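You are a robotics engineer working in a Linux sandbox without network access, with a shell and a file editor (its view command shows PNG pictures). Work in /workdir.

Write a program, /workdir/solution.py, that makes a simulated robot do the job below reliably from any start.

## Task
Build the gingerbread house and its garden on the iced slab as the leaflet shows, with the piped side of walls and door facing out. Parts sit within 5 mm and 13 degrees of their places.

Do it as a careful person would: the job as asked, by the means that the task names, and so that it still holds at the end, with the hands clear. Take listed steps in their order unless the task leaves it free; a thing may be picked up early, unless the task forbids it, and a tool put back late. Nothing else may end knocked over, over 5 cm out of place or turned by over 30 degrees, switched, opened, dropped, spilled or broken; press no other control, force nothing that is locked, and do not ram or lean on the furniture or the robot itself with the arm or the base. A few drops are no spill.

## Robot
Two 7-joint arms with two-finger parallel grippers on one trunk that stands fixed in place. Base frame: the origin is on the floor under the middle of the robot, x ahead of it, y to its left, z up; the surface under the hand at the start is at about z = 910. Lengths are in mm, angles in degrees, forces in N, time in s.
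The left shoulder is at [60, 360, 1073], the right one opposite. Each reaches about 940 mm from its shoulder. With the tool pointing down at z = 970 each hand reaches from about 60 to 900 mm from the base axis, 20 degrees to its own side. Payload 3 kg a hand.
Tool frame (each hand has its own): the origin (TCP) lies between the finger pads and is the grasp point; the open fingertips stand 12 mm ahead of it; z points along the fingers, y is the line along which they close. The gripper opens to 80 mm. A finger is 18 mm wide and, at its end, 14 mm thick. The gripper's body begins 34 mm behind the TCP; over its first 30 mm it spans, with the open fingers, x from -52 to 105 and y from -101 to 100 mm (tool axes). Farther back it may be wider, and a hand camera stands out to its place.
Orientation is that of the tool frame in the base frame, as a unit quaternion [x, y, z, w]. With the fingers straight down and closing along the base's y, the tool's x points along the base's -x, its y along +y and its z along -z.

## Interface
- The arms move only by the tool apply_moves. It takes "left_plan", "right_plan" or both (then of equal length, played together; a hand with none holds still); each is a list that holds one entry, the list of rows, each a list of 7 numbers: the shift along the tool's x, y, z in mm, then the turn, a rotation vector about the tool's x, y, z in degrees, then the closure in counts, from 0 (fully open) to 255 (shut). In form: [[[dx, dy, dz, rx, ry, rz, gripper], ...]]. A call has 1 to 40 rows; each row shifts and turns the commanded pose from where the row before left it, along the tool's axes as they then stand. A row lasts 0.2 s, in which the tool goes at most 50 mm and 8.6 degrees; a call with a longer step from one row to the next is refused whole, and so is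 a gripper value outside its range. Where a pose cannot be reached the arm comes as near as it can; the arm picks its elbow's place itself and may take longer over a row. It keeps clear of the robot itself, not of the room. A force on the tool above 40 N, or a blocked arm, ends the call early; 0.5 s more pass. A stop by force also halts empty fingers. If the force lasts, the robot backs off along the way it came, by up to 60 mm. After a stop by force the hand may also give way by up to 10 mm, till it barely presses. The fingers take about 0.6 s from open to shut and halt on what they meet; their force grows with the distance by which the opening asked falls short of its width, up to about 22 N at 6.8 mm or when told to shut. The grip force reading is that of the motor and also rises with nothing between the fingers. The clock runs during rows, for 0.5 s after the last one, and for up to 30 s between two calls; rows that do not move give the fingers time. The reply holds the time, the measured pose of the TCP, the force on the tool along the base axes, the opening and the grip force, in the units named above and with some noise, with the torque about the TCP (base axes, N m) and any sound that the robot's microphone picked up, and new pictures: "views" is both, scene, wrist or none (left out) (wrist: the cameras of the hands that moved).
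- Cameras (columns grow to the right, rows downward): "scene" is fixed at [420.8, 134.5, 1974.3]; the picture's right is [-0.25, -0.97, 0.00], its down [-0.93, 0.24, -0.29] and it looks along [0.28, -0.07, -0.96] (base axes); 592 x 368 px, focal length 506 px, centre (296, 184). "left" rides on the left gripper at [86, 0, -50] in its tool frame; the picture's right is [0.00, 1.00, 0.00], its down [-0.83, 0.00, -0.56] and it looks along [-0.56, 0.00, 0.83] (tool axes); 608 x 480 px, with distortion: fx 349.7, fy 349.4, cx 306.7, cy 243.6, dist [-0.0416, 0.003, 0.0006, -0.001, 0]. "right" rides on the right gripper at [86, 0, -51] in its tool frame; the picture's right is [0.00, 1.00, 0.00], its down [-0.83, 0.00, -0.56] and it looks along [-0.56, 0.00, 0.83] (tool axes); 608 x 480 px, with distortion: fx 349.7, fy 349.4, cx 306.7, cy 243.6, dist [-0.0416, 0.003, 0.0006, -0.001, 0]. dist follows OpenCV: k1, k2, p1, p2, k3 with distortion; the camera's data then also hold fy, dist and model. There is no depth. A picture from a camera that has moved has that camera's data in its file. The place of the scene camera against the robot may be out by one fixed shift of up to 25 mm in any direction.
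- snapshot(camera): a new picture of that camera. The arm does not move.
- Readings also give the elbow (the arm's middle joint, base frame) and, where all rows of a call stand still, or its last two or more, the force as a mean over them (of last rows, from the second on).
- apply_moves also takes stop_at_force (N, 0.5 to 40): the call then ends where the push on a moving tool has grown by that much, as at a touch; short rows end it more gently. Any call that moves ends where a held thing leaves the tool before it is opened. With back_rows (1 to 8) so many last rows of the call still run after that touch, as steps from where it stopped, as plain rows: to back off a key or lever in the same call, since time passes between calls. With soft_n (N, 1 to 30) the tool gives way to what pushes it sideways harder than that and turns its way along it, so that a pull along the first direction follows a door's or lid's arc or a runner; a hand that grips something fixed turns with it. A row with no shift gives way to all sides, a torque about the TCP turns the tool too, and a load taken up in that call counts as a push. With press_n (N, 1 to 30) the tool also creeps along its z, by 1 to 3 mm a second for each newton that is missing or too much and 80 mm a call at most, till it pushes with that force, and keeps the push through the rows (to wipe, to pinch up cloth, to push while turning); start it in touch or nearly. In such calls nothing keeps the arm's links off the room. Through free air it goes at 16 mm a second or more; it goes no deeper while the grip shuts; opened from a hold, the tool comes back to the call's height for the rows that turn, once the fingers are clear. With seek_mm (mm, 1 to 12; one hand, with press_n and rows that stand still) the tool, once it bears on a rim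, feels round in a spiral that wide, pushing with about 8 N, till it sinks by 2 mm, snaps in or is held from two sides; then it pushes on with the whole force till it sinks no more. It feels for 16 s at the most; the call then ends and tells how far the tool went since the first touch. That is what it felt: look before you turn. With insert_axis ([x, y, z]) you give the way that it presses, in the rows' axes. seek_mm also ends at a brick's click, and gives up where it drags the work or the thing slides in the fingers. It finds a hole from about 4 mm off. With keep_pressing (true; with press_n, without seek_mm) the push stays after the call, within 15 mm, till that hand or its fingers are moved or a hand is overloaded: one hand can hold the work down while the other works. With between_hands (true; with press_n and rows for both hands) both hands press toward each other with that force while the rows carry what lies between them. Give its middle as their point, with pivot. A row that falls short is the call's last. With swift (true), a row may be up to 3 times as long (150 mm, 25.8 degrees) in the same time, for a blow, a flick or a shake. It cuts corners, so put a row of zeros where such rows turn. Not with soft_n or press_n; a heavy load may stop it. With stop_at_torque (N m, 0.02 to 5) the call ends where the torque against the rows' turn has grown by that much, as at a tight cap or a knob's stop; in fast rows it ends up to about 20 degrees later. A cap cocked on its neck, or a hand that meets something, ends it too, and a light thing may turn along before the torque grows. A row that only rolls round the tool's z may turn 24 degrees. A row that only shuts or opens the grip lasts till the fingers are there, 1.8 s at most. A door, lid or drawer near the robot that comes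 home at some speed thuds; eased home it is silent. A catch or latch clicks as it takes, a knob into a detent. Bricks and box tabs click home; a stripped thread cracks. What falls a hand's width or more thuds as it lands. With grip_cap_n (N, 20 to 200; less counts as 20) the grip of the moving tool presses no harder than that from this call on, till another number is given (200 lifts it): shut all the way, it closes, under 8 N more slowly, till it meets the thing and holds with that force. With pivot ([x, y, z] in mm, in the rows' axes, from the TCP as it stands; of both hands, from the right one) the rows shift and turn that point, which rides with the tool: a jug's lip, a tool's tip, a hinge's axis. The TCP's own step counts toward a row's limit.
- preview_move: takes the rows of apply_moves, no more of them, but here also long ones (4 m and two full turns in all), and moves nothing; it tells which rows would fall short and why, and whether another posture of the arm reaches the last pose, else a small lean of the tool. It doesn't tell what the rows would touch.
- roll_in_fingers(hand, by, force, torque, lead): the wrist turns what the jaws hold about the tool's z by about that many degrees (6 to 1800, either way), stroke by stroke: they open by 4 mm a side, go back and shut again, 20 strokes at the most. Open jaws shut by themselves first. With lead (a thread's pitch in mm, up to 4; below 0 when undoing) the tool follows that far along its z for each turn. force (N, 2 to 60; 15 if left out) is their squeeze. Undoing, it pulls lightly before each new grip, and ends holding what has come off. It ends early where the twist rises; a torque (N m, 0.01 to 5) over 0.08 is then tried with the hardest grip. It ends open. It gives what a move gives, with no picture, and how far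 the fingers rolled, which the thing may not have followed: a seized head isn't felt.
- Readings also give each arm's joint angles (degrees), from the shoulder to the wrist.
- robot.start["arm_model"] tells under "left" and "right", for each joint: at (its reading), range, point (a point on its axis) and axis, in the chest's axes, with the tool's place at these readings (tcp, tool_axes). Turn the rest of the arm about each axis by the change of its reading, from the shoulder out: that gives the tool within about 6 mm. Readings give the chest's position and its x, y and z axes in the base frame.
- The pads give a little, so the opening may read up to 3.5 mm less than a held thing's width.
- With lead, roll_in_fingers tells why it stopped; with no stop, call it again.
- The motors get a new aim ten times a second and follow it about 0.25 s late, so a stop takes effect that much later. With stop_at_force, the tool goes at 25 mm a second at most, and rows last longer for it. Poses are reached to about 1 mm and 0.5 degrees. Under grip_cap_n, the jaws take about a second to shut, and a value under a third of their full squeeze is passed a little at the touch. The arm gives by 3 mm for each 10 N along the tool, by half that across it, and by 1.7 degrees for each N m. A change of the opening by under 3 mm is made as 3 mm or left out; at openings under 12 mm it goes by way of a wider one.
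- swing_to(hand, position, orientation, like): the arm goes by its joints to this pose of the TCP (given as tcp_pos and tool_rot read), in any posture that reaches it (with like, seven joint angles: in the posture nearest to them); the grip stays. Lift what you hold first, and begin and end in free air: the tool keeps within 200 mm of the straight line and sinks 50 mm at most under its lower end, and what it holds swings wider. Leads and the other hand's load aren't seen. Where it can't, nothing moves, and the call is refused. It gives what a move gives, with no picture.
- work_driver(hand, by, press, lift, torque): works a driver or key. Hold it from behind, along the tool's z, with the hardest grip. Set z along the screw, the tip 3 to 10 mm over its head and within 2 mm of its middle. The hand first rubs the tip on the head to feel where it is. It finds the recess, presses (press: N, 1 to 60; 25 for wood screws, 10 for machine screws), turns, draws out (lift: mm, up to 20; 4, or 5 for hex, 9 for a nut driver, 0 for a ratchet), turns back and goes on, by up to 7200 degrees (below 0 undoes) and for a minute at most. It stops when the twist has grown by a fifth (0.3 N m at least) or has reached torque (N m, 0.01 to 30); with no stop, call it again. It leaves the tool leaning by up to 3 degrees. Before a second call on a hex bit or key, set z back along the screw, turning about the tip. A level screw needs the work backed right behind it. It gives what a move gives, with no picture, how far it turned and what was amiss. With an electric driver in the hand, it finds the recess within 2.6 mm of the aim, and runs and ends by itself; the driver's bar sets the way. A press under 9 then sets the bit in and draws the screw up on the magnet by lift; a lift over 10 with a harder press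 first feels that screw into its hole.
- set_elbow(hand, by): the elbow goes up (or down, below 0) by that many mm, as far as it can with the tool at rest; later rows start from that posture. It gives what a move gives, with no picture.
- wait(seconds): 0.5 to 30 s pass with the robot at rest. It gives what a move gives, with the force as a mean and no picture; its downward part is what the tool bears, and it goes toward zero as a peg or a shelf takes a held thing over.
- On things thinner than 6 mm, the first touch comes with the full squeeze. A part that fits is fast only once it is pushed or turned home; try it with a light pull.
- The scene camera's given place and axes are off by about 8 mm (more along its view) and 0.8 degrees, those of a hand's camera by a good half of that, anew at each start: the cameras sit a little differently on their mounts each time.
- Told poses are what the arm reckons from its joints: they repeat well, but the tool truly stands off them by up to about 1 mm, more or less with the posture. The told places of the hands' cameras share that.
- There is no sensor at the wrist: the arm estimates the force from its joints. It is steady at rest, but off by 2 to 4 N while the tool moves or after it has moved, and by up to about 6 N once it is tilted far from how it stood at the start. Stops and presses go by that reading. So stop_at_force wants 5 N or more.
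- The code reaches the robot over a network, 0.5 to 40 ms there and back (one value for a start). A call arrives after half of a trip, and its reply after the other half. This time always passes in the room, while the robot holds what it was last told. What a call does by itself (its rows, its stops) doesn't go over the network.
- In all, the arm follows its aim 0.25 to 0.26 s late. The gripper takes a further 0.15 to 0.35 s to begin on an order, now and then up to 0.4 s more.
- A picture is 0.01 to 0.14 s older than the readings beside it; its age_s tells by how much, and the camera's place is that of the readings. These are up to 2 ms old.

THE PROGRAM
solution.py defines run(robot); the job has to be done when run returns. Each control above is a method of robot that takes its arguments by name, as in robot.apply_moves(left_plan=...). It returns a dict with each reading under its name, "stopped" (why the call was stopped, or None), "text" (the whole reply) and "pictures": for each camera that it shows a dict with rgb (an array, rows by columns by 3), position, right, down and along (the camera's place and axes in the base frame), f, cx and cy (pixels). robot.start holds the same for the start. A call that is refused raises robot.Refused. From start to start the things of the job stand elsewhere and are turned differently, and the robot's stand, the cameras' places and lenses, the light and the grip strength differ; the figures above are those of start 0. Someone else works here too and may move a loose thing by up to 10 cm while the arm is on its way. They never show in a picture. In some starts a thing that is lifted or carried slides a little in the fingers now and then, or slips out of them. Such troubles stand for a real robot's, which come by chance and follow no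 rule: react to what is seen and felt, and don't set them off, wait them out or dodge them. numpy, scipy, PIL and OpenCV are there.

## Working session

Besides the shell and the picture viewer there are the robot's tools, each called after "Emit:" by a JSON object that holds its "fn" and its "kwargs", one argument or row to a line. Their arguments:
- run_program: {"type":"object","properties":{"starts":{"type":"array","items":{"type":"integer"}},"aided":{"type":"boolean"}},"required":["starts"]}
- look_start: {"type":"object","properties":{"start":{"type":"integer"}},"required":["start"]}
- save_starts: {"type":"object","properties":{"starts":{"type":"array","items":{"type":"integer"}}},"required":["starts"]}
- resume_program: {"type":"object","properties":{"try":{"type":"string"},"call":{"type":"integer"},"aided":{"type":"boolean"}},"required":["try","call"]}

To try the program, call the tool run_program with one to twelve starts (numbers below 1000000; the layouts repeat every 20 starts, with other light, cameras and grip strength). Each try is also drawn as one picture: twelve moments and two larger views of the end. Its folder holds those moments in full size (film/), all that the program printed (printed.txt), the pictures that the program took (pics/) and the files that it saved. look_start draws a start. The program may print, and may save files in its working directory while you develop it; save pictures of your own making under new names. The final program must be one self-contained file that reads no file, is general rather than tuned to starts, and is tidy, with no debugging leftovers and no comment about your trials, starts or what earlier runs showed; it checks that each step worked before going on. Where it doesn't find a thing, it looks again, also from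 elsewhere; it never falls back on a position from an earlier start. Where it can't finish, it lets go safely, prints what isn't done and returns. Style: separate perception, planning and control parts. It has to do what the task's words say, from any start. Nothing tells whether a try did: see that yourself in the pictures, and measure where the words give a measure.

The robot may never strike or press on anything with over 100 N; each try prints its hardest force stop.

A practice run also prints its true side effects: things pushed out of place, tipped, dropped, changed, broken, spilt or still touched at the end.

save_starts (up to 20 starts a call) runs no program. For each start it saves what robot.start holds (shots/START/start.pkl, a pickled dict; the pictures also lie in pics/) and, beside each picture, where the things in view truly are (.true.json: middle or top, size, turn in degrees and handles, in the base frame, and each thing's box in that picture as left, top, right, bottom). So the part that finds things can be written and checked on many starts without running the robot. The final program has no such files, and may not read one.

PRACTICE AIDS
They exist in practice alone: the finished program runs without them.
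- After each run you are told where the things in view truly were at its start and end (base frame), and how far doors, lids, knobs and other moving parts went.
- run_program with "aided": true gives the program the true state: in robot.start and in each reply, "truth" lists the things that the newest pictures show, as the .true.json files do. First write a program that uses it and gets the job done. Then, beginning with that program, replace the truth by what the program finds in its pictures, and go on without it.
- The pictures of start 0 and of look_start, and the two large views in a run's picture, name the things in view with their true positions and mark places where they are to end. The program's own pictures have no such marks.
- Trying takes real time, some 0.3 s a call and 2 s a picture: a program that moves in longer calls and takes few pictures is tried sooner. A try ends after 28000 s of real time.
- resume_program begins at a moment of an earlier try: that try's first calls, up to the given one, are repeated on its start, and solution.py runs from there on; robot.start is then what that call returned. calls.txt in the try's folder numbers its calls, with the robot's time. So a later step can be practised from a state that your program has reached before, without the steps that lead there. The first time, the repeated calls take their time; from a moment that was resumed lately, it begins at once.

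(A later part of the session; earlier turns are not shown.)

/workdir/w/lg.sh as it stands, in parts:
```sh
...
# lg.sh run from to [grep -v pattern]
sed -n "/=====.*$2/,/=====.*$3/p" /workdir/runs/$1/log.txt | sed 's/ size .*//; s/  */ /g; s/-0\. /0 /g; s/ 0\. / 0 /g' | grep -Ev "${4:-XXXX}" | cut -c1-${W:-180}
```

Emit:
{"fn": "run_program", "kwargs": {
  "starts": [60,61,62,66,73,75],
  "aided": true
}}

```text
start 60: the program ran to its end; ended at 1145 s after 567 calls; force stops 0; side effects: ginger green broken; picture: runs/010_start60/film.png
truly, at the start (base frame, mm): iced cake slab middle [682.0, 40.0, 919.0], turned -88.0 degrees; plain gable wall middle [778.0, 454.0, 968.0], turned -74.0 degrees; star gable wall middle [735.0, 442.0, 968.0], turned -74.0 degrees; gingerbread side wall middle [692.0, 429.0, 950.0], turned -74.0 degrees; gingerbread roof panel middle [750.0, -192.0, 944.0], turned -98.0 degrees; gingerbread fence middle [605.0, 404.0, 941.0], turned -74.0 degrees; peppermint stick middle [644.0, -172.0, 953.0], turned -98.0 degrees; gingerbread side wall middle [649.0, 417.0, 950.0], turned -74.0 degrees; gingerbread roof panel middle [738.0, -276.0, 944.0], turned -98.0 degrees; gingerbread fence middle [562.0, 391.0, 941.0], turned -74.0 degrees; peppermint stick middle [637.0, -222.0, 953.0], turned -98.0 degrees; wafer roll middle [592.0, -271.0, 928.0], turned 177.0 degrees; chocolate door middle [672.0, 283.0, 947.0], turned -74.0 degrees; gingerbread chimney middle [619.0, -350.0, 977.0], turned -98.0 degrees; green tree biscuit middle [816.0, 325.0, 956.0], turned -74.0 degrees; white tree biscuit middle [744.0, 304.0, 961.0], turned -74.0 degrees
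truly, at the end (base frame, mm): iced cake slab middle [670.0, 38.0, 919.0], turned -88.0 degrees; gingerbread roof panel middle [723.0, -8.0, 940.0], turned -91.0 degrees; gingerbread fence middle [605.0, 404.0, 941.0], turned -74.0 degrees; peppermint stick middle [644.0, -172.0, 953.0], turned -98.0 degrees; gingerbread side wall middle [649.0, 417.0, 950.0], turned -74.0 degrees; gingerbread roof panel middle [741.0, -275.0, 944.0], turned -98.0 degrees; gingerbread fence middle [562.0, 391.0, 941.0], turned -74.0 degrees; peppermint stick middle [637.0, -222.0, 953.0], turned -98.0 degrees; wafer roll middle [592.0, -271.0, 929.0], turned 177.0 degrees; gingerbread chimney middle [728.0, -47.0, 975.0], turned -89.0 degrees; red gumdrop middle [516.0, -329.0, 934.0], turned -22.0 degrees; green gumdrop middle [669.0, -138.0, 934.0], turned 158.0 degrees; yellow gumdrop middle [557.0, -185.0, 934.0], turned -6.0 degrees; sweet board middle [664.0, -266.0, 923.0], turned -98.0 degrees; gingerbread leaflet middle [979.0, 4.0, 1043.0], turned -90.0 degrees; slotted cooling board middle [684.0, 365.0, 920.0], turned -74.0 degrees
ht arm did not arrive: it fell short.
[503] FAILED set in the green gumdrop
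[505] Setback (set in the yellow gumdrop): the right arm did not arrive: it fell short.
[508] Setback (set in the yellow gumdrop): the right arm did not arrive: it fell short.
[510] Setback (set in the yellow gumdrop): the right arm did not arrive: it fell short.
[513] Setback (set in the yellow gumdrop): the right arm did not arrive: it fell short.
[513] FAILED set in the yellow gumdrop
[515] Setback (set in the right fence): the left arm did not arrive: it fell short.
[518] Setback (set in the right fence): the left arm did not arrive: it fell short.
[520] Setback (set in the right fence): the left arm did not arrive: it fell short.
[523] Setback (set in the right fence): the left arm did not arrive: it fell short.
[523] FAILED set in the right fence
[525] Setback (set in the left fence): the left arm did not arrive: it fell short.
[528] Setback (set in the left fence): the left arm did not arrive: it fell short.
[530] Setback (set in the left fence): the left arm did not arrive: it fell short.
[533] Setback (set in the left fence): the left arm did not arrive: it fell short.
[533] FAILED set in the left fence
[535] Setback (set in the left stick): the right arm did not arrive: it fell short.
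[538] Setback (set in the left stick): the right arm did not arrive: it fell short.
[540] Setback (set in the left stick): the right arm did not arrive: it fell short.
[543] Setback (set in the left stick): the right arm did not arrive: it fell short.
[543] FAILED set in the left stick
[545] Setback (set in the right stick): the right arm did not arrive: it fell short.
[548] Setback (set in the right stick): the right arm did not arrive: it fell short.
[550] Setback (set in the right stick): the right arm did not arrive: it fell short.
[553] Setback (set in the right stick): the right arm did not arrive: it fell short.
[553] FAILED set in the right stick
[555] Setback (check all parts): the left arm did not arrive: it fell short.
[558] Setback (check all parts): the left arm did not arrive: it fell short.
[560] Setback (check all parts): the left arm did not arrive: it fell short.
[563] Setback (check all parts): the left arm did not arrive: it fell short.
[563] FAILED check all parts
[565] Setback (take the left hand away): the left arm did not arrive: it fell short.
[567] Setback (take the right hand away): the right arm did not arrive: it fell short.
[567] The house and its garden stand.

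start 61: the program ran to its end; ended at 1861 s after 905 calls; force stops 0; side effects: ginger stick0 broken; ginger stick1 broken; ginger ridge broken; ginger red broken; picture: runs/010_start61/film.png
truly, at the start (base frame, mm): iced cake slab middle [700.0, -65.0, 919.0], turned -90.0 degrees; plain gable wall middle [784.0, 295.0, 968.0], turned -94.0 degrees; star gable wall middle [739.0, 298.0, 968.0], turned -94.0 degrees; gingerbread side wall middle [694.0, 301.0, 950.0], turned -94.0 degrees; gingerbread roof panel middle [763.0, -286.0, 944.0], turned -92.0 degrees; gingerbread fence middle [604.0, 308.0, 941.0], turned -94.0 degrees; peppermint stick middle [655.0, -278.0, 953.0], turned -92.0 degrees; gingerbread side wall middle [649.0, 305.0, 950.0], turned -94.0 degrees; gingerbread roof panel middle [760.0, -371.0, 944.0], turned -92.0 degrees; gingerbread fence middle [560.0, 311.0, 941.0], turned -94.0 degrees; peppermint stick middle [654.0, -328.0, 953.0], turned -92.0 degrees; wafer roll middle [544.0, -202.0, 917.0], turned -94.0 degrees; chocolate door middle [625.0, 171.0, 947.0], turned -94.0 degrees; gingerbread chimney middle [650.0, -458.0, 977.0], turned -92.0 degrees; green tree biscuit middle [775.0, 161.0, 956.0], turned -94.0 degrees; white tree biscuit middle [700.0, 166.0, 961.0], turned -94.0 degrees
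truly, at the end (base frame, mm): iced cake slab middle [633.0, -37.0, 919.0], turned -90.0 degrees; plain gable wall middle [784.0, 295.0, 968.0], turned -94.0 degrees; star gable wall middle [739.0, 298.0, 968.0], turned -94.0 degrees; gingerbread side wall middle [694.0, 301.0, 950.0], turned -94.0 degrees; gingerbread roof panel middle [765.0, -286.0, 944.0], turned -92.0 degrees; gingerbread fence middle [604.0, 308.0, 941.0], turned -94.0 degrees; peppermint stick middle [655.0, -278.0, 953.0], turned -84.0 degrees; gingerbread side wall middle [649.0, 305.0, 950.0], turned -94.0 degrees; gingerbread roof panel middle [675.0, -58.0, 940.0], turned -91.0 degrees; gingerbread fence middle [560.0, 311.0, 941.0], turned -94.0 degrees; peppermint stick middle [528.0, -61.0, 951.0], turned -34.0 degrees; wafer roll middle [544.0, -199.0, 913.0], turned 81.0 degrees; chocolate door middle [625.0, 171.0, 947.0], turned -94.0 degrees; gingerbread chimney middle [687.0, -122.0, 975.0], turned -90.0 degrees; green tree biscuit middle [775.0, 161.0, 956.0], turned -94.0 degrees; white tree biscuit middle [700.0, 166.0, 961.0], turned -94.0 degrees
e left arm did not arrive: it fell short.
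[616] Setback (lowering the yellow gumdrop): it is not seen in the fingers.
[622] Setback (set in the yellow gumdrop): it does not go in as it is held.
[641] Setback (lowering the yellow gumdrop): it is not seen in the fingers.
[653] Setback (lowering the yellow gumdrop): it is not seen in the fingers.
[659] Setback (set in the yellow gumdrop): it does not go in as it is held.
[676] Setback (lowering the yellow gumdrop): the left arm did not arrive: it fell short.
[681] Setback (lowering the yellow gumdrop): it is not seen in the fingers.
[687] Setback (set in the yellow gumdrop): it does not go in as it is held.
[687] FAILED set in the yellow gumdrop
[689] Setback (set in the right fence): the left arm did not arrive: it fell short.
[692] Setback (set in the right fence): the left arm did not arrive: it fell short.
[694] Setback (set in the right fence): the left arm did not arrive: it fell short.
[697] Setback (set in the right fence): the left arm did not arrive: it fell short.
[697] FAILED set in the right fence
[699] Setback (set in the left fence): the left arm did not arrive: it fell short.
[702] Setback (set in the left fence): the left arm did not arrive: it fell short.
[704] Setback (set in the left fence): the left arm did not arrive: it fell short.
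[707] Setback (set in the left fence): the left arm did not arrive: it fell short.
[707] FAILED set in the left fence
[722] Setback (lowering the left stick): the left arm did not arrive: it fell short.
[727] Setback (lowering the left stick): it is not seen in the fingers.
[733] Setback (set in the left stick): it does not go in as it is held.
[778] Setback (set in the left stick): the left arm did not arrive: it fell short.
[816] Setback (set in the left stick): the left arm did not arrive: it fell short.
[855] Setback (set in the left stick): the left arm did not arrive: it fell short.
[855] FAILED set in the left stick
[869] Setback (lowering the right stick): the left arm did not arrive: it fell short.
[893] Setback (check all parts): the left arm did not arrive: it fell short.
[897] Setback (check all parts): the left arm did not arrive: it fell short.
[899] Setback (check all parts): the left arm did not arrive: it fell short.
[902] Setback (check all parts): the left arm did not arrive: it fell short.
[902] FAILED check all parts
[904] Setback (take the left hand away): the left arm did not arrive: it fell short.
[905] The house and its garden stand.

start 62: the program ran to its end; ended at 3227 s after 1705 calls; force stops 0; side effects: ginger ridge broken; picture: runs/010_start62/film.png
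truly, at the start (base frame, mm): iced cake slab middle [722.0, -63.0, 919.0], turned -91.0 degrees; plain gable wall middle [860.0, 339.0, 968.0], turned -84.0 degrees; star gable wall middle [815.0, 334.0, 968.0], turned -84.0 degrees; gingerbread side wall middle [770.0, 329.0, 950.0], turned -84.0 degrees; gingerbread roof panel middle [825.0, -280.0, 944.0], turned -90.0 degrees; gingerbread fence middle [681.0, 319.0, 941.0], turned -84.0 degrees; peppermint stick middle [717.0, -275.0, 953.0], turned -90.0 degrees; gingerbread side wall middle [725.0, 324.0, 950.0], turned -84.0 degrees; gingerbread roof panel middle [825.0, -365.0, 944.0], turned -90.0 degrees; gingerbread fence middle [636.0, 314.0, 941.0], turned -84.0 degrees; peppermint stick middle [717.0, -325.0, 953.0], turned -90.0 degrees; wafer roll middle [628.0, -154.0, 934.0], turned -54.0 degrees; chocolate door middle [725.0, 188.0, 947.0], turned -84.0 degrees; gingerbread chimney middle [717.0, -455.0, 977.0], turned -90.0 degrees; green tree biscuit middle [874.0, 205.0, 956.0], turned -84.0 degrees; white tree biscuit middle [800.0, 196.0, 961.0], turned -84.0 degrees
truly, at the end (base frame, mm): iced cake slab middle [640.0, -41.0, 919.0], turned -89.0 degrees; plain gable wall middle [728.0, -40.0, 966.0], turned -89.0 degrees; star gable wall middle [643.0, -41.0, 966.0], turned -90.0 degrees; gingerbread side wall middle [686.0, 6.0, 948.0], turned -180.0 degrees; gingerbread roof panel middle [862.0, -342.0, 939.0], turned -92.0 degrees; gingerbread fence middle [660.0, 318.0, 941.0], turned -85.0 degrees; peppermint stick middle [536.0, -16.0, 951.0], turned -33.0 degrees; gingerbread side wall middle [685.0, -87.0, 948.0], turned 1.0 degrees; gingerbread roof panel middle [835.0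, -391.0, 944.0], turned -93.0 degrees; gingerbread fence middle [623.0, 416.0, 938.0], turned -84.0 degrees; peppermint stick middle [537.0, -67.0, 951.0], turned -79.0 degrees; wafer roll middle [553.0, -139.0, 931.0], turned -53.0 degrees; chocolate door middle [701.0, 187.0, 947.0], turned -86.0 degrees; gingerbread chimney middle [701.0, -177.0, 937.0], turned 176.0 degrees; green tree biscuit middle [851.0, 200.0, 956.0], turned -85.0 degrees; white tree biscuit middle [777.0, 187.0, 964.0], turned -83.0 degrees
mdrop): it does not go in as it is held.
[1480] Setback (lowering the yellow gumdrop): it is not seen in the fingers.
[1486] Setback (lowering the yellow gumdrop): it is not seen in the fingers.
[1492] Setback (set in the yellow gumdrop): it does not go in as it is held.
[1512] Setback (lowering the yellow gumdrop): it is not seen in the fingers.
[1517] Setback (lowering the yellow gumdrop): it is not seen in the fingers.
[1523] Setback (set in the yellow gumdrop): it does not go in as it is held.
[1543] Setback (lowering the yellow gumdrop): it is not seen in the fingers.
[1549] Setback (lowering the yellow gumdrop): it is not seen in the fingers.
[1555] Setback (set in the yellow gumdrop): it does not go in as it is held.
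[1555] FAILED set in the yellow gumdrop
[1572] Setback (lowering the right fence): the left arm did not arrive: it fell short.
[1579] Setback (lowering the right fence): the left arm did not arrive: it fell short.
[1583] Setback (put the right fence back): the left arm did not arrive: it fell short.
[1588] Setback (put the right fence back): the left arm did not arrive: it fell short.
[1588] Setback (set in the right fence): it does not go in as it is held.
[1590] Setback (set in the right fence): the left arm did not arrive: it fell short.
[1594] Setback (set in the right fence): the left arm did not arrive: it fell short.
[1596] Setback (set in the right fence): the left arm did not arrive: it fell short.
[1596] FAILED set in the right fence
[1598] Setback (set in the left fence): the left arm did not arrive: it fell short.
[1601] Setback (set in the left fence): the left arm did not arrive: it fell short.
[1603] Setback (set in the left fence): the left arm did not arrive: it fell short.
[1606] Setback (set in the left fence): the left arm did not arrive: it fell short.
[1606] FAILED set in the left fence
[1630] Setback (lowering the left stick): the left arm did not arrive: it fell short.
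[1665] Setback (lowering the right stick): the left arm did not arrive: it fell short.
[1694] Setback (check all parts): the left arm did not arrive: it fell short.
[1697] Setback (check all parts): the left arm did not arrive: it fell short.
[1699] Setback (check all parts): the left arm did not arrive: it fell short.
[1702] Setback (check all parts): the left arm did not arrive: it fell short.
[1702] FAILED check all parts
[1704] Setback (take the left hand away): the left arm did not arrive: it fell short.
[1705] The house and its garden stand.

start 66: the program ran to its end; ended at 1569 s after 763 calls; force stops 3, the hardest at 64 N; side effects: ginger ridge broken; picture: runs/010_start66/film.png
truly, at the start (base frame, mm): iced cake slab middle [750.0, 33.0, 919.0], turned -92.0 degrees; plain gable wall middle [867.0, 411.0, 968.0], turned -90.0 degrees; star gable wall middle [822.0, 411.0, 968.0], turned -90.0 degrees; gingerbread side wall middle [777.0, 411.0, 950.0], turned -90.0 degrees; gingerbread roof panel middle [825.0, -180.0, 944.0], turned -90.0 degrees; gingerbread fence middle [687.0, 411.0, 941.0], turned -90.0 degrees; peppermint stick middle [717.0, -175.0, 953.0], turned -90.0 degrees; gingerbread side wall middle [732.0, 411.0, 950.0], turned -90.0 degrees; gingerbread roof panel middle [825.0, -265.0, 944.0], turned -90.0 degrees; gingerbread fence middle [642.0, 411.0, 941.0], turned -90.0 degrees; peppermint stick middle [717.0, -225.0, 953.0], turned -90.0 degrees; wafer roll middle [851.0, -70.0, 934.0], turned 90.0 degrees; chocolate door middle [717.0, 276.0, 947.0], turned -90.0 degrees; gingerbread chimney middle [717.0, -355.0, 977.0], turned -90.0 degrees; green tree biscuit middle [867.0, 276.0, 956.0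], turned -90.0 degrees; white tree biscuit middle [792.0, 276.0, 961.0], turned -90.0 degrees
truly, at the end (base frame, mm): iced cake slab middle [672.0, 47.0, 919.0], turned -92.0 degrees; plain gable wall middle [808.0, 468.0, 962.0], turned -88.0 degrees; star gable wall middle [777.0, 410.0, 968.0], turned -90.0 degrees; gingerbread side wall middle [743.0, 411.0, 950.0], turned -90.0 degrees; gingerbread roof panel middle [718.0, 66.0, 940.0], turned -92.0 degrees; gingerbread fence middle [653.0, 411.0, 941.0], turned -90.0 degrees; peppermint stick middle [717.0, -175.0, 953.0], turned -90.0 degrees; gingerbread side wall middle [698.0, 411.0, 950.0], turned -90.0 degrees; gingerbread roof panel middle [823.0, -264.0, 944.0], turned -90.0 degrees; gingerbread fence middle [608.0, 411.0, 941.0], turned -90.0 degrees; peppermint stick middle [717.0, -225.0, 953.0], turned -90.0 degrees; wafer roll middle [774.0, -55.0, 934.0], turned 90.0 degrees; chocolate door middle [682.0, 276.0, 947.0], turned -90.0 degrees; gingerbread chimney middle [725.0, -40.0, 975.0], turned -92.0 degrees; green tree biscuit middle [832.0, 275.0, 956.0], turned -90.0 degrees; white tree biscuit middle [757.0, 276.0, 961.0], turned -90.0 degrees
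ht arm did not arrive: it fell short.
[699] FAILED set in the green gumdrop
[701] Setback (set in the yellow gumdrop): the right arm did not arrive: it fell short.
[704] Setback (set in the yellow gumdrop): the right arm did not arrive: it fell short.
[706] Setback (set in the yellow gumdrop): the right arm did not arrive: it fell short.
[709] Setback (set in the yellow gumdrop): the right arm did not arrive: it fell short.
[709] FAILED set in the yellow gumdrop
[711] Setback (set in the right fence): the left arm did not arrive: it fell short.
[714] Setback (set in the right fence): the left arm did not arrive: it fell short.
[716] Setback (set in the right fence): the left arm did not arrive: it fell short.
[719] Setback (set in the right fence): the left arm did not arrive: it fell short.
[719] FAILED set in the right fence
[721] Setback (set in the left fence): the left arm did not arrive: it fell short.
[724] Setback (set in the left fence): the left arm did not arrive: it fell short.
[726] Setback (set in the left fence): the left arm did not arrive: it fell short.
[729] Setback (set in the left fence): the left arm did not arrive: it fell short.
[729] FAILED set in the left fence
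[731] Setback (set in the left stick): the right arm did not arrive: it fell short.
[734] Setback (set in the left stick): the right arm did not arrive: it fell short.
[736] Setback (set in the left stick): the right arm did not arrive: it fell short.
[739] Setback (set in the left stick): the right arm did not arrive: it fell short.
[739] FAILED set in the left stick
[741] Setback (set in the right stick): the right arm did not arrive: it fell short.
[744] Setback (set in the right stick): the right arm did not arrive: it fell short.
[746] Setback (set in the right stick): the right arm did not arrive: it fell short.
[749] Setback (set in the right stick): the right arm did not arrive: it fell short.
[749] FAILED set in the right stick
[751] Setback (check all parts): the left arm did not arrive: it fell short.
[754] Setback (check all parts): the left arm did not arrive: it fell short.
[756] Setback (check all parts): the left arm did not arrive: it fell short.
[759] Setback (check all parts): the left arm did not arrive: it fell short.
[759] FAILED check all parts
[761] Setback (take the left hand away): the left arm did not arrive: it fell short.
[763] Setback (take the right hand away): the right arm did not arrive: it fell short.
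[763] The house and its garden stand.

start 73: the program ran to its end; ended at 1900 s after 924 calls; force stops 1, the hardest at 49 N; side effects: ginger stick0 broken; ginger red broken; picture: runs/010_start73/film.png
truly, at the start (base frame, mm): iced cake slab middle [743.0, 97.0, 919.0], turned -91.0 degrees; plain gable wall middle [819.0, 472.0, 968.0], turned -83.0 degrees; star gable wall middle [774.0, 467.0, 968.0], turned -83.0 degrees; gingerbread side wall middle [729.0, 462.0, 950.0], turned -83.0 degrees; gingerbread roof panel middle [833.0, -117.0, 944.0], turned -87.0 degrees; gingerbread fence middle [640.0, 451.0, 941.0], turned -83.0 degrees; peppermint stick middle [725.0, -117.0, 953.0], turned -87.0 degrees; gingerbread side wall middle [685.0, 456.0, 950.0], turned -83.0 degrees; gingerbread roof panel middle [838.0, -202.0, 944.0], turned -87.0 degrees; gingerbread fence middle [595.0, 446.0, 941.0], turned -83.0 degrees; peppermint stick middle [728.0, -167.0, 953.0], turned -87.0 degrees; wafer roll middle [901.0, -323.0, 928.0], turned 143.0 degrees; chocolate door middle [686.0, 321.0, 947.0], turned -83.0 degrees; gingerbread chimney middle [734.0, -297.0, 977.0], turned -87.0 degrees; green tree biscuit middle [835.0, 338.0, 956.0], turned -83.0 degrees; white tree biscuit middle [760.0, 329.0, 961.0], turned -83.0 degrees
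truly, at the end (base frame, mm): iced cake slab middle [713.0, 115.0, 919.0], turned -91.0 degrees; plain gable wall middle [818.0, 473.0, 968.0], turned -83.0 degrees; star gable wall middle [773.0, 467.0, 968.0], turned -83.0 degrees; gingerbread side wall middle [728.0, 462.0, 950.0], turned -83.0 degrees; gingerbread roof panel middle [791.0, -120.0, 944.0], turned -94.0 degrees; gingerbread fence middle [638.0, 452.0, 941.0], turned -83.0 degrees; peppermint stick middle [700.0, -106.0, 953.0], turned -95.0 degrees; gingerbread side wall middle [684.0, 457.0, 950.0], turned -83.0 degrees; gingerbread roof panel middle [820.0, -192.0, 944.0], turned -88.0 degrees; gingerbread fence middle [594.0, 445.0, 941.0], turned -83.0 degrees; peppermint stick middle [709.0, -158.0, 953.0], turned -87.0 degrees; wafer roll middle [883.0, -314.0, 928.0], turned 143.0 degrees; chocolate door middle [685.0, 320.0, 947.0], turned -86.0 degrees; gingerbread chimney middle [767.0, 74.0, 939.0], turned -172.0 degrees; green tree biscuit middle [834.0, 339.0, 956.0], turned -83.0 degrees; white tree biscuit middle [759.0, 330.0, 961.0], turned -83.0 degrees
short.
[749] Setback (set in the right fence): it does not go in as it is held.
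[766] Setback (lowering the right fence): the right arm did not arrive: it fell short.
[770] Setback (lowering the right fence): the right arm did not arrive: it fell short.
[775] Setback (set in the right fence): it does not go in as it is held.
[775] FAILED set in the right fence
[790] Setback (lowering the left fence): the right arm did not arrive: it fell short.
[794] Setback (lowering the left fence): the right arm did not arrive: it fell short.
[800] Setback (set in the left fence): it does not go in as it is held.
[817] Setback (lowering the left fence): the right arm did not arrive: it fell short.
[821] Setback (lowering the left fence): the right arm did not arrive: it fell short.
[826] Setback (set in the left fence): it does not go in as it is held.
[843] Setback (lowering the left fence): the right arm did not arrive: it fell short.
[847] Setback (lowering the left fence): the right arm did not arrive: it fell short.
[853] Setback (set in the left fence): it does not go in as it is held.
[870] Setback (lowering the left fence): the right arm did not arrive: it fell short.
[874] Setback (lowering the left fence): the right arm did not arrive: it fell short.
[880] Setback (set in the left fence): it does not go in as it is held.
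[880] FAILED set in the left fence
[882] Setback (set in the left stick): the right arm did not arrive: it fell short.
[885] Setback (set in the left stick): the right arm did not arrive: it fell short.
[887] Setback (set in the left stick): the right arm did not arrive: it fell short.
[890] Setback (set in the left stick): the right arm did not arrive: it fell short.
[890] FAILED set in the left stick
[892] Setback (set in the right stick): the right arm did not arrive: it fell short.
[895] Setback (set in the right stick): the right arm did not arrive: it fell short.
[897] Setback (set in the right stick): the right arm did not arrive: it fell short.
[900] Setback (set in the right stick): the right arm did not arrive: it fell short.
[900] FAILED set in the right stick
[910] Setback (check all parts): the right arm did not arrive: it fell short.
[912] Setback (check all parts): the right arm did not arrive: it fell short.
[921] Setback (check all parts): the right arm did not arrive: it fell short.
[923] Setback (check all parts): the right arm did not arrive: it fell short.
[923] FAILED check all parts
[924] The house and its garden stand.

start 75: the program ran to its end; ended at 1868 s after 1076 calls; force stops 0; side effects: ginger ridge broken; picture: runs/010_start75/film.png
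truly, at the start (base frame, mm): iced cake slab middle [779.0, -22.0, 919.0], turned -94.0 degrees; plain gable wall middle [831.0, 344.0, 968.0], turned -89.0 degrees; star gable wall middle [786.0, 343.0, 968.0], turned -89.0 degrees; gingerbread side wall middle [741.0, 343.0, 950.0], turned -89.0 degrees; gingerbread roof panel middle [825.0, -230.0, 944.0], turned -90.0 degrees; gingerbread fence middle [651.0, 342.0, 941.0], turned -89.0 degrees; peppermint stick middle [717.0, -225.0, 953.0], turned -90.0 degrees; gingerbread side wall middle [696.0, 342.0, 950.0], turned -89.0 degrees; gingerbread roof panel middle [825.0, -315.0, 944.0], turned -90.0 degrees; gingerbread fence middle [606.0, 341.0, 941.0], turned -89.0 degrees; peppermint stick middle [717.0, -275.0, 953.0], turned -90.0 degrees; wafer roll middle [805.0, -124.0, 934.0], turned -54.0 degrees; chocolate door middle [683.0, 207.0, 947.0], turned -89.0 degrees; gingerbread chimney middle [717.0, -405.0, 977.0], turned -90.0 degrees; green tree biscuit middle [833.0, 209.0, 956.0], turned -89.0 degrees; white tree biscuit middle [758.0, 208.0, 961.0], turned -89.0 degrees
truly, at the end (base frame, mm): iced cake slab middle [662.0, -1.0, 919.0], turned -93.0 degrees; plain gable wall middle [831.0, 344.0, 968.0], turned -89.0 degrees; star gable wall middle [786.0, 343.0, 968.0], turned -89.0 degrees; gingerbread side wall middle [741.0, 343.0, 950.0], turned -89.0 degrees; gingerbread roof panel middle [709.0, 32.0, 940.0], turned -92.0 degrees; gingerbread fence middle [651.0, 342.0, 941.0], turned -89.0 degrees; peppermint stick middle [560.0, 31.0, 951.0], turned 112.0 degrees; gingerbread side wall middle [696.0, 342.0, 950.0], turned -89.0 degrees; gingerbread roof panel middle [705.0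, -28.0, 940.0], turned -90.0 degrees; gingerbread fence middle [606.0, 341.0, 941.0], turned -89.0 degrees; peppermint stick middle [556.0, -21.0, 951.0], turned -37.0 degrees; wafer roll middle [694.0, -109.0, 933.0], turned 140.0 degrees; chocolate door middle [683.0, 207.0, 947.0], turned -89.0 degrees; gingerbread chimney middle [708.0, -412.0, 977.0], turned -90.0 degrees; green tree biscuit middle [833.0, 209.0, 956.0], turned -89.0 degrees; white tree biscuit middle [758.0, 208.0, 961.0], turned -89.0 degrees
left arm did not arrive: it fell short.
[738] Setback (set in the green tree): the left arm did not arrive: it fell short.
[738] FAILED set in the green tree
[740] Setback (set in the white tree): the left arm did not arrive: it fell short.
[743] Setback (set in the white tree): the left arm did not arrive: it fell short.
[745] Setback (set in the white tree): the left arm did not arrive: it fell short.
[748] Setback (set in the white tree): the left arm did not arrive: it fell short.
[748] FAILED set in the white tree
[765] Setback (lowering the red gumdrop): the left arm did not arrive: it fell short.
[771] Setback (lowering the red gumdrop): it has slid so far in the fingers that the hand has no room.
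[778] Setback (set in the red gumdrop): it does not go in as it is held.
[849] Setback (lowering the green gumdrop): the left arm did not arrive: it fell short.
[874] Setback (lowering the green gumdrop): it does not hold still in the fingers.
[880] Setback (set in the green gumdrop): it does not go in as it is held.
[936] Setback (lowering the yellow gumdrop): the left arm did not arrive: it fell short.
[964] Setback (set in the right fence): the left arm did not arrive: it fell short.
[967] Setback (set in the right fence): the left arm did not arrive: it fell short.
[969] Setback (set in the right fence): the left arm did not arrive: it fell short.
[972] Setback (set in the right fence): the left arm did not arrive: it fell short.
[972] FAILED set in the right fence
[974] Setback (set in the left fence): the left arm did not arrive: it fell short.
[977] Setback (set in the left fence): the left arm did not arrive: it fell short.
[979] Setback (set in the left fence): the left arm did not arrive: it fell short.
[982] Setback (set in the left fence): the left arm did not arrive: it fell short.
[982] FAILED set in the left fence
[996] Setback (lowering the left stick): the left arm did not arrive: it fell short.
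[1036] Setback (lowering the right stick): the left arm did not arrive: it fell short.
[1065] Setback (check all parts): the left arm did not arrive: it fell short.
[1068] Setback (check all parts): the left arm did not arrive: it fell short.
[1070] Setback (check all parts): the left arm did not arrive: it fell short.
[1073] Setback (check all parts): the left arm did not arrive: it fell short.
[1073] FAILED check all parts
[1075] Setback (take the left hand away): the left arm did not arrive: it fell short.
[1076] The house and its garden stand.
```

```bash
cd /workdir
sed 's/  */ /g' runs/010_start60/moves.txt | head -70 | cut -c1-120; grep -n "PRINT" runs/010_start60/log.txt | head -5
```

```text
1 left 21 [ 0.37 0.17 0.05 0.18 -0.15 0.1 ] [ 709.1 78.9 1127. ] [-2.5 0.9 0.8] 80.0 None
3 left 18 [ 0.83 -0.07 0.59 -0.11 -0.34 -0.01] [ 513.7 138.6 1118.3] [-0.6 0.7 0.8] 80.0 None
5 left 10 [-0.35 -0.62 0.24 -0.19 -0.03 -0.24] [ 646.5 61.3 1126.7] [-0.2 -0.4 -0.2] 80.0 None
7 left 17 [ 0.16 -0.52 -0.18 -0.14 -0.06 0.17] [ 663.6 -0.6 1127.2] [-0.6 1.6 -0.7] 80.0 None
9 left 16 [0.1 0.4 0.4 0.34 0.23 0.11] [ 469.9 360.5 1169.6] [ 0.1 -0.6 -0.4] 80.0 None
10 right 16 [ 0.21 0.21 -0.39 0.29 0.15 0.1 ] [ 654. 94.5 1110.7] [ 0.7 0.3 -2.6] 80.0 None
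12 right 18 [ 0.6 -0.06 0.78 -0.14 -0.29 0.06] [ 513.5 -59.8 1118.2] [-0.6 1.2 -0.5] 80.0 None
14 right 10 [ 0.19 0.04 0.33 0.26 -0.26 0.14] [ 645.8 16.7 1126.7] [ 0.4 0.8 -0.8] 80.0 None
16 right 17 [ 0.36 -0.06 0.26 -0.35 -0.19 0.05] [ 708.5 -0.2 1126.8] [ 0.3 0.9 -1.2] 80.0 None
18 left 10 [-0.45 0.51 0.71 -0.11 -0.24 -0.02] [ 634.8 369.4 1161.7] [-1.5 -0.3 -0.9] 80.0 None
20 left 12 [-0.13 0.19 -1.04 -0.06 0.23 -0.18] [ 622. 302.9 1117.3] [-0.2 0.1 0.2] 80.0 None
22 right 19 [-0.27 0.61 -0.81 0.24 -0.39 -0.1 ] [ 659. -265.3 1166.2] [ 2. -0.5 0.1] 80.0 None
24 right 12 [ 0.32 -0.18 0.05 0.34 0.08 -0.21] [ 589.5 -221.1 1119.2] [0.3 0.5 0.2] 80.0 None
26 right 7 [ 0.09 0.35 -0.34 -0.18 0.34 0.27] [ 548.4 -244.5 1074. ] [-0.2 2.1 -0.4] 80.0 None
28 right 15 [ 0.2 0. -0.05 0.25 0.11 0.08] [ 556. -304.5 1073.7] [ 0.7 0.8 -0.6] 80.0 None
30 right 11 [ 0. 0. -0.6 -0.14 -0.06 -0.22] [ 620.1 -261.7 1079.4] [ 1. 1.1 -1.6] 80.0 None
32 right 11 [ 0.42 0.45 0.45 0.2 -0.07 -0.18] [ 588.1 -58.7 1071.6] [0.5 2.1 0.2] 80.0 None
34 right 15 [-0.01 -0.83 0.35 -0.08 -0.24 0.26] [ 625.7 -91.5 1032.8] [ 0.8 0.4 -0.4] 80.0 None
36 right 10 [ 0.37 0.22 -0.06 0.24 0.17 -0.14] [ 681.8 -45.3 1044.9] [ 1. 0.6 -1.4] 80.0 None
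38 right 12 [-0.02 -0.18 0.18 -0.35 -0.16 0.08] [ 579.7 -57.1 1151. ] [ 0.6 2.9 -1. ] 80.0 None
40 right 12 [ 0.21 0.43 0.24 -0.07 0.29 0.14] [ 619.9 -80.8 1157.7] [ 1.1 2.8 -0.3] 80.0 None
42 right 12 [ 0.08 -0.65 -0.3 0.23 0.13 -0.15] [ 612.8 -161.1 1224. ] [ 1.2 0.5 -0.5] 80.0 None
44 right 17 [-0.21 0.41 0.36 -0.01 0.08 -0.05] [ 589.7 -59.4 1065.7] [ 0. 0.4 -1.5] 80.0 None
46 right 15 [-0.61 1.36 -0.24 -0.08 -0.24 0.1 ] [ 625.1 -90.4 1027.4] [-1.1 1.2 -0.2] 80.0 None
48 right 10 [ 0.44 -0.61 1.09 0.25 0.05 -0. ] [ 682.9 -46.7 1037.8] [0.1 1.3 0.1] 80.0 None
50 right 14 [ 0.31 0.36 -0.76 -0.02 0.05 -0.2 ] [ 620.8 -211. 1039.9] [-0.2 1.6 0.3] 80.0 None
52 right 17 [-0.41 0.09 -0.14 -0.04 -0.08 0.25] [ 629.1 -241.2 1039.3] [ 1.5 0.3 -1. ] 80.0 None
54 right 13 [ 0.07 -0.35 0.33 -0.05 -0.04 -0.09] [ 672.7 -214.1 1035.7] [ 0.2 1.9 -1.6] 80.0 None
56 right 12 [-0.05 0.65 0.48 -0.07 0.15 -0.01] [ 503.9 -124.3 1150.7] [ 1.6 1.4 -0.7] 80.0 None
58 right 12 [-0.22 -0.21 -0.28 -0.14 -0.02 0.17] [ 580. -128.7 1157.6] [ 0.1 2. -1.2] 80.0 None
60 right 12 [ 0.07 -0.81 -0.11 0.07 0.15 -0.16] [ 545.7 -196.5 1151.3] [ 0.7 0.8 -1.6] 80.0 None
62 right 19 [ 0.8 0.17 -0.36 0.1 0.03 0.27] [ 471.2 -299.8 1084.4] [ 0.6 1.2 -0.2] 80.0 None
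64 right 15 [-0.3 -0.35 -0.54 0.18 -0.04 -0.39] [ 480.1 -359.9 1084.6] [ 0.5 1.9 -1. ] 80.0 None
66 right 13 [-0.38 0.1 0.42 -0.25 -0.04 0.05] [ 548.6 -324.9 1041.4] [ 0.3 0.7 -1.4] 80.0 None
68 right 11 [ 0.72 0.37 0.85 0.33 0.03 -0.18] [ 619.3 -123.2 1077.2] [ 2.4 1.1 -1.9] 80.0 None
70 right 15 [ 0.33 -0.81 -0.66 0.06 -0.02 0.1 ] [ 657. -156.3 1039.8] [ 0.3 0. -0.8] 80.0 None
72 right 12 [ 0.05 0.41 -0.05 -0.13 0.16 -0.08] [ 718.9 -122.3 1050.8] [ 0.5 1.7 -0.6] 80.0 None
74 right 11 [-0.3 0.21 0.58 -0.03 -0.29 0.1 ] [ 666.7 -135.3 998.2] [ 1.2 1.3 -0.4] 80.0 None
76 right 3 [ 0.07 0.08 -0. -0.05 0.1 -0. ] [ 666.6 -135.3 998.2] [ 0.8 1.2 -0.3] 39.0 None
77 right 4 [-0.04 -0.24 0.09 0.05 -0.21 0.14] [ 667.7 -136. 973.7] [0.7 1. 0.1] 39.0 None
78 right 8 [ 0.44 -0.99 -0.2 0.36 0.19 -0.37] [ 668.4 -136.9 939. ] [0.7 2.4 0.5] 39.0 None
79 right 3 [ 0. 0. 0. -0. -0. -0.] [ 668.4 -136.9 939. ] [0.6 2.3 0.6] 15.2 None
80 right 3 [ 0. 0. 0. -0. -0. -0.] [ 668.4 -136.9 939. ] [0.7 2.2 0.7] 39.2 None
81 right 8 [-0.39 0.31 -0.11 -0. -0. -0. ] [ 667.5 -135.9 999.1] [ 1. 1.6 -1.1] 39.2 None
82 right 14 [ 0.08 -0.39 0.24 -0.23 0.11 0.06] [ 646.5 -130.6 1039.7] [ 0.4 1.6 -0.6] 39.2 None
83 right 3 [-0.1 0.03 0. 0. 0. -0. ] [ 646.6 -130.6 1039.7] [ 0.5 1.6 -0.5] 79.8 None
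85 right 15 [-0.06 0.2 -0.46 -0.01 0.33 0.1 ] [ 656.8 -154.9 1040.4] [ 0.7 1.8 -1.5] 79.8 None
87 right 12 [-0.52 -0.41 0. -0.34 -0.2 0.12] [ 720.1 -122.4 1051.4] [-0.3 0.4 -0.7] 79.8 None
89 right 9 [ 0.39 0.26 -0.33 0.17 0.21 -0.44] [ 666.2 -132.6 996.8] [ 0.8 1.5 -0.5] 79.8 None
91 right 3 [-0. 0. 0. -0. 0. -0.] [ 666.2 -132.6 996.8] [ 0.4 1.5 -0.6] 38.8 None
92 right 5 [-0.61 -0.02 0.43 -0.13 0.03 0.14] [ 668.7 -133.3 970.7] [ 0.9 1.2 -0.5] 38.8 None
93 right 8 [ 0.6 0.12 0.07 -0.13 0.03 0.14] [ 669.3 -136.5 936.2] [ 0.6 2.2 -0.3] 38.8 None
94 right 3 [-0.01 -0.04 -0.4 -0.02 0.11 -0.01] [ 669.3 -136.5 936.6] [1.1 1.7 0.3] 15.5 None
95 right 3 [ 0. 0.01 0.1 -0. -0. -0. ] [ 669.3 -136.5 936.5] [ 1.1 1.8 -0.7] 38.5 None
96 right 8 [ 0.44 0.01 0.52 -0. -0. -0. ] [ 666. -131.7 995.7] [ 0.9 0.3 -1.2] 38.5 None
97 right 11 [ 0.2 -0.24 -0.34 0.09 -0.05 -0.18] [ 648.6 -131.3 1037.8] [ 0.3 1.6 -1.4] 38.5 None
98 right 3 [ 0. -0. 0. 0. 0. 0.] [ 648.6 -131.3 1037.8] [ 0.3 1.6 -1.5] 79.5 None
100 right 15 [-1. -0.08 0.18 0.06 -0.02 0.15] [ 659.7 -155.1 1037.3] [ 2.3 1.5 -1.5] 79.5 None
102 right 12 [ 0.2 -0.24 -0.09 0.14 -0.15 -0.05] [ 721.6 -123.3 1049.2] [-0.5 1.1 -1.2] 79.5 None
104 right 12 [ 0.56 0.2 -0.33 -0.14 0.19 -0.13] [ 619.4 -107.3 1151.6] [ 1.1 -0.4 -1.3] 79.5 None
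106 right 12 [-0.18 -0.11 0.32 -0.15 0.15 0.41] [ 652.8 -141.6 1157.5] [ 2. 1.2 -1.6] 79.5 None
108 right 12 [ 0.25 -0.49 -0.68 0.01 0.15 0.03] [ 624.5 -216.9 1224.4] [ 1.2 1. -1. ] 79.5 None
110 right 15 [ 0.37 0.75 0.54 -0.05 -0.26 -0.29] [ 648.2 -132.3 1038.6] [ 1.1 1.8 -0.5] 79.5 None
112 right 15 [ 0.35 0.06 -0.26 0.05 0.23 0.25] [ 658.4 -158.2 1039.4] [-0.7 0.8 -0.7] 79.5 None
114 right 12 [-0.04 -0.25 -0.79 -0.06 -0.18 -0.3 ] [ 721.5 -125.2 1051.5] [ 1.3 0.3 -1. ] 79.5 None
116 right 12 [ 0.17 0.08 0.11 -0.1 0.04 0.21] [ 503.6 -124.8 1151.1] [-1.8 1.4 -2. ] 79.5 None
118 right 12 [-0.21 0.37 -0.28 0.22 -0.07 -0.22] [ 579.7 -128.2 1157.6] [ 1.8 1.5 -1.8] 79.5 None
120 right 12 [-0.1 -0.15 0.07 -0.21 0.11 0.23] [ 545.1 -196.2 1151.1] [ 1.7 1.3 -1.6] 79.5 None
122 right 17 [ 0.44 -0.18 -0.35 0.09 -0.05 -0.3 ] [ 619.4 -126.3 1078.4] [ 0.2 1.4 -0.9] 79.5 None
124 right 15 [-0.22 0.21 0.15 0.02 -0.18 0.25] [ 656.4 -157.8 1039. ] [ 1. 1. -0.8] 79.5 None
23:[81 73s] PRINT Setback (ready the green gumdrop): the fingers closed to 15 mm, which is not its width.
31:[96 75s] PRINT Setback (ready the green gumdrop): the fingers closed to 16 mm, which is not its width.
38:[141 85s] PRINT Setback (ready the green gumdrop): it is no longer where it was.
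41:[147 88s] PRINT Setback (ready the green gumdrop): no hand can take it as it lies.
42:[147 88s] PRINT FAILED ready the green gumdrop
```

```bash
cd /workdir; grep -n "PRINT" runs/010_start60/log.txt | sed -n 5,9p | cut -c1-140; for s in 60 61 62 66 73 75; do echo == $s; grep TEXT runs/010_start$s/log.txt | sed 's/ *TEXT//' | cut -c1-230 | head -5; done; awk '$1>=148 && $1<=175' runs/010_start60/moves.txt | sed 's/  */ /g' | cut -c1-130
```

```text
42:[147 88s] PRINT FAILED ready the green gumdrop
57:[183 95s] PRINT Setback (draw the slab near): the left arm did not arrive: it fell short.
60:[185 97s] PRINT Setback (set in the plain gable): the left arm did not arrive: it fell short.
61:[188 97s] PRINT Setback (set in the plain gable): the left arm did not arrive: it fell short.
62:[190 98s] PRINT Setback (set in the plain gable): the left arm did not arrive: it fell short.
== 60
[175 95s] ["stopped in row 9 (left hand): the force on the tool changed by as much as was asked; the commanded pose now lies on the row's line, as far along as th"]
[439 218s] ['left hand out of reach, approached as far as the arm can: row 7 (row 7: the arm would meet the other arm; short by 3.0 mm and 1.0 degrees)']
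[442 218s] ['right hand out of reach, approached as far as the arm can: row 5 (row 5: the arm would meet the other arm; short by 11.0 mm and 1.0 degrees)']
[449 219s] ['right hand out of reach, approached as far as the arm can: row 6 (row 6: the arm would meet the other arm; short by 6.0 mm and 3.0 degrees)']
[451 219s] ['left hand out of reach, approached as far as the arm can: row 1 (row 1: the arm would meet the other arm; short by 5.0 mm and 1.0 degrees)']
== 61
[79 103s] ["stopped in row 9 (left hand): the force on the tool changed by as much as was asked; the commanded pose now lies on the row's line, as far along as th"]
== 62
[181 115s] ["stopped in row 10 (left hand): the force on the tool changed by as much as was asked; the commanded pose now lies on the row's line, as far along as t"]
[194 119s] ["stopped in row 5 (left hand): the force on the tool changed by as much as was asked; the commanded pose now lies on the row's line, as far along as th"]
[358 142s] ['stopped in row 7 (left hand): the held thing left the tool; the commanded pose is now the measured one']
[792 386s] ['right hand out of reach, approached as far as the arm can: row 14 (row 14: joint 1 at its end (1 is at the shoulder); short by 21.0 mm and 2.0 degrees']
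[804 393s] ["stopped in row 3 (right hand): the force on the tool changed by as much as was asked; the commanded pose now lies on the row's line, as far along as t"]
== 66
[333 151s] ["stopped in row 9 (left hand): the force on the tool changed by as much as was asked; the commanded pose now lies on the row's line, as far along as th"]
[346 154s] ["stopped in row 5 (left hand): the force on the tool changed by as much as was asked; the commanded pose now lies on the row's line, as far along as th"]
[371 159s] ['left hand out of reach, approached as far as the arm can: row 17 (row 17: joint 1 at its end (1 is at the shoulder); short by 18.0 mm and 0.0 degrees)']
[382 160s] ['left hand out of reach, approached as far as the arm can: row 20 (row 20: the arm is stretched; short by 15.0 mm and 0.0 degrees)']
[387 160s] ['left hand out of reach, approached as far as the arm can: row 4 (row 4: the arm is stretched; short by 10.0 mm and 0.0 degrees)']
== 73
[108 75s] ["stopped in row 9 (left hand): the force on the tool changed by as much as was asked; the commanded pose now lies on the row's line, as far along as th"]
[118 77s] ["stopped in row 10 (left hand): the force on the tool changed by as much as was asked; the commanded pose now lies on the row's line, as far along as t"]
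[286 147s] ["stopped in row 6 (left hand): the force on the tool changed by as much as was asked; the commanded pose now lies on the row's line, as far along as th"]
[596 321s] ['right hand out of reach, approached as far as the arm can: row 13 (row 13: the arm would meet the other arm; short by 8.0 mm and 8.0 degrees)']
[598 321s] ['left hand out of reach, approached as far as the arm can: row 1 (row 1: the arm would meet the other arm; short by 7.0 mm and 0.0 degrees)']
== 75
[66 66s] ["stopped in row 8 (right hand): the force on the tool changed by as much as was asked; the commanded pose now lies on the row's line, as far along as t"]
[79 69s] ["stopped in row 7 (right hand): the force on the tool changed by as much as was asked; the commanded pose now lies on the row's line, as far along as t"]
[259 115s] ["stopped in row 9 (left hand): the force on the tool changed by as much as was asked; the commanded pose now lies on the row's line, as far along as th"]
[389 136s] ["stopped in row 4 (right hand): the force on the tool changed by as much as was asked; the commanded pose now lies on the row's line, as far along as t"]
[446 146s] ["stopped in row 4 (right hand): the force on the tool changed by as much as was asked; the commanded pose now lies on the row's line, as far along as t"]
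148 right 14 [ 0.11 0.07 -1.04 0.18 -0.07 -0.08] [ 558.1 -374. 1073.1] [ 1.7 0.8 -0.6] 79.5 None
150 right 15 [0.75 0.11 0.34 0.02 0.05 0.2 ] [ 573.2 -420.3 1032.8] [ 0.9 0.8 -0.8] 79.5 None
152 right 11 [ 0.56 0.7 0.51 -0.08 0.07 -0.14] [ 622.1 -408.3 1077.1] [ 0.6 1.3 -1.2] 79.5 None
154 right 18 [-0.02 -0.92 0.03 0.06 0.11 0.14] [ 590.4 -444.4 979.8] [-0.7 0.6 -1.4] 79.5 None
156 right 3 [ 0. 0. 0. -0. 0. -0.] [ 590.4 -444.4 979.8] [-0.8 0.7 -1.3] 39.5 None
157 right 4 [-0.13 -0.09 -0.4 -0.27 -0.12 0.03] [ 592.1 -433.2 958.3] [-1. 1.2 -1.4] 39.5 None
158 right 9 [ 0.07 -0.13 -0.01 0.15 -0.16 -0.26] [ 595.3 -415.2 928. ] [-1.1 0.1 -0.7] 39.5 None
159 right 3 [ 0.12 -0.04 -0.19 -0.06 0.28 0. ] [ 595.3 -415.4 928.1] [-0.9 0.1 -0.1] 17.0 None
160 right 5 [-0.11 0.2 1.15 0.34 -0.06 0.1 ] [ 595.1 -414.4 947.1] [ 0.1 1.7 -1.8] 16.8 None
161 right 29 [ 0.47 0.78 -0.39 -0.17 0.1 -0.1 ] [ 550. -178.4 957.6] [1.3 1.4 0.9] 16.8 None
162 right 7 [ 0.04 -0.73 0.07 -0.17 0.1 -0.1 ] [ 551.4 -177.8 937. ] [1.6 1.5 2.1] 16.8 None
163 right 3 [ 0.22 0.05 -0.02 0.17 -0.48 0.26] [ 551.4 -177.9 937.2] [1.8 1.6 2.1] 38.8 None
164 right 8 [-0.24 0.36 -0.33 0. -0. -0. ] [ 525. -132.9 967.5] [1.1 1.3 0.7] 38.8 None
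165 right 25 [-0.08 0.16 -0. 0.33 0.03 -0.3 ] [ 534.1 -178.8 1040.8] [ 0.8 1.2 -0.6] 38.8 None
166 right 3 [ 0.12 0.07 -0. -0. -0. -0. ] [ 534. -178.7 1040.8] [ 0.8 1.3 -0.7] 79.5 None
168 right 15 [-0.51 -0.24 0.22 0.06 -0.02 0.25] [ 531.1 -227. 1079.5] [ 0. 0.7 -1.2] 79.5 None
170 right 13 [ 0.65 0.54 0.25 0.31 -0.25 -0.46] [ 587.3 -175.5 1037.7] [ 0.7 1.8 -0.2] 79.5 None
172 right 12 [-0.1 0.6 0.2 0. 0.23 0.23] [ 470.1 -359.3 1169.8] [ 0.6 1.6 -0.6] 79.5 None
173 left 14 [ 0.82 0.43 1.3 -0.34 -0.24 -0.05] [598.7 37. 958.7] [-1.1 1. 0.3] 80.0 None
175 left 9 [ 0.05 -0.49 -4.3 -0. 0.23 -0.05] [599.5 36.1 940.3] [-1.4 0.6 0.8] 80.0 stopped in row 9 (left hand): the force on the
```

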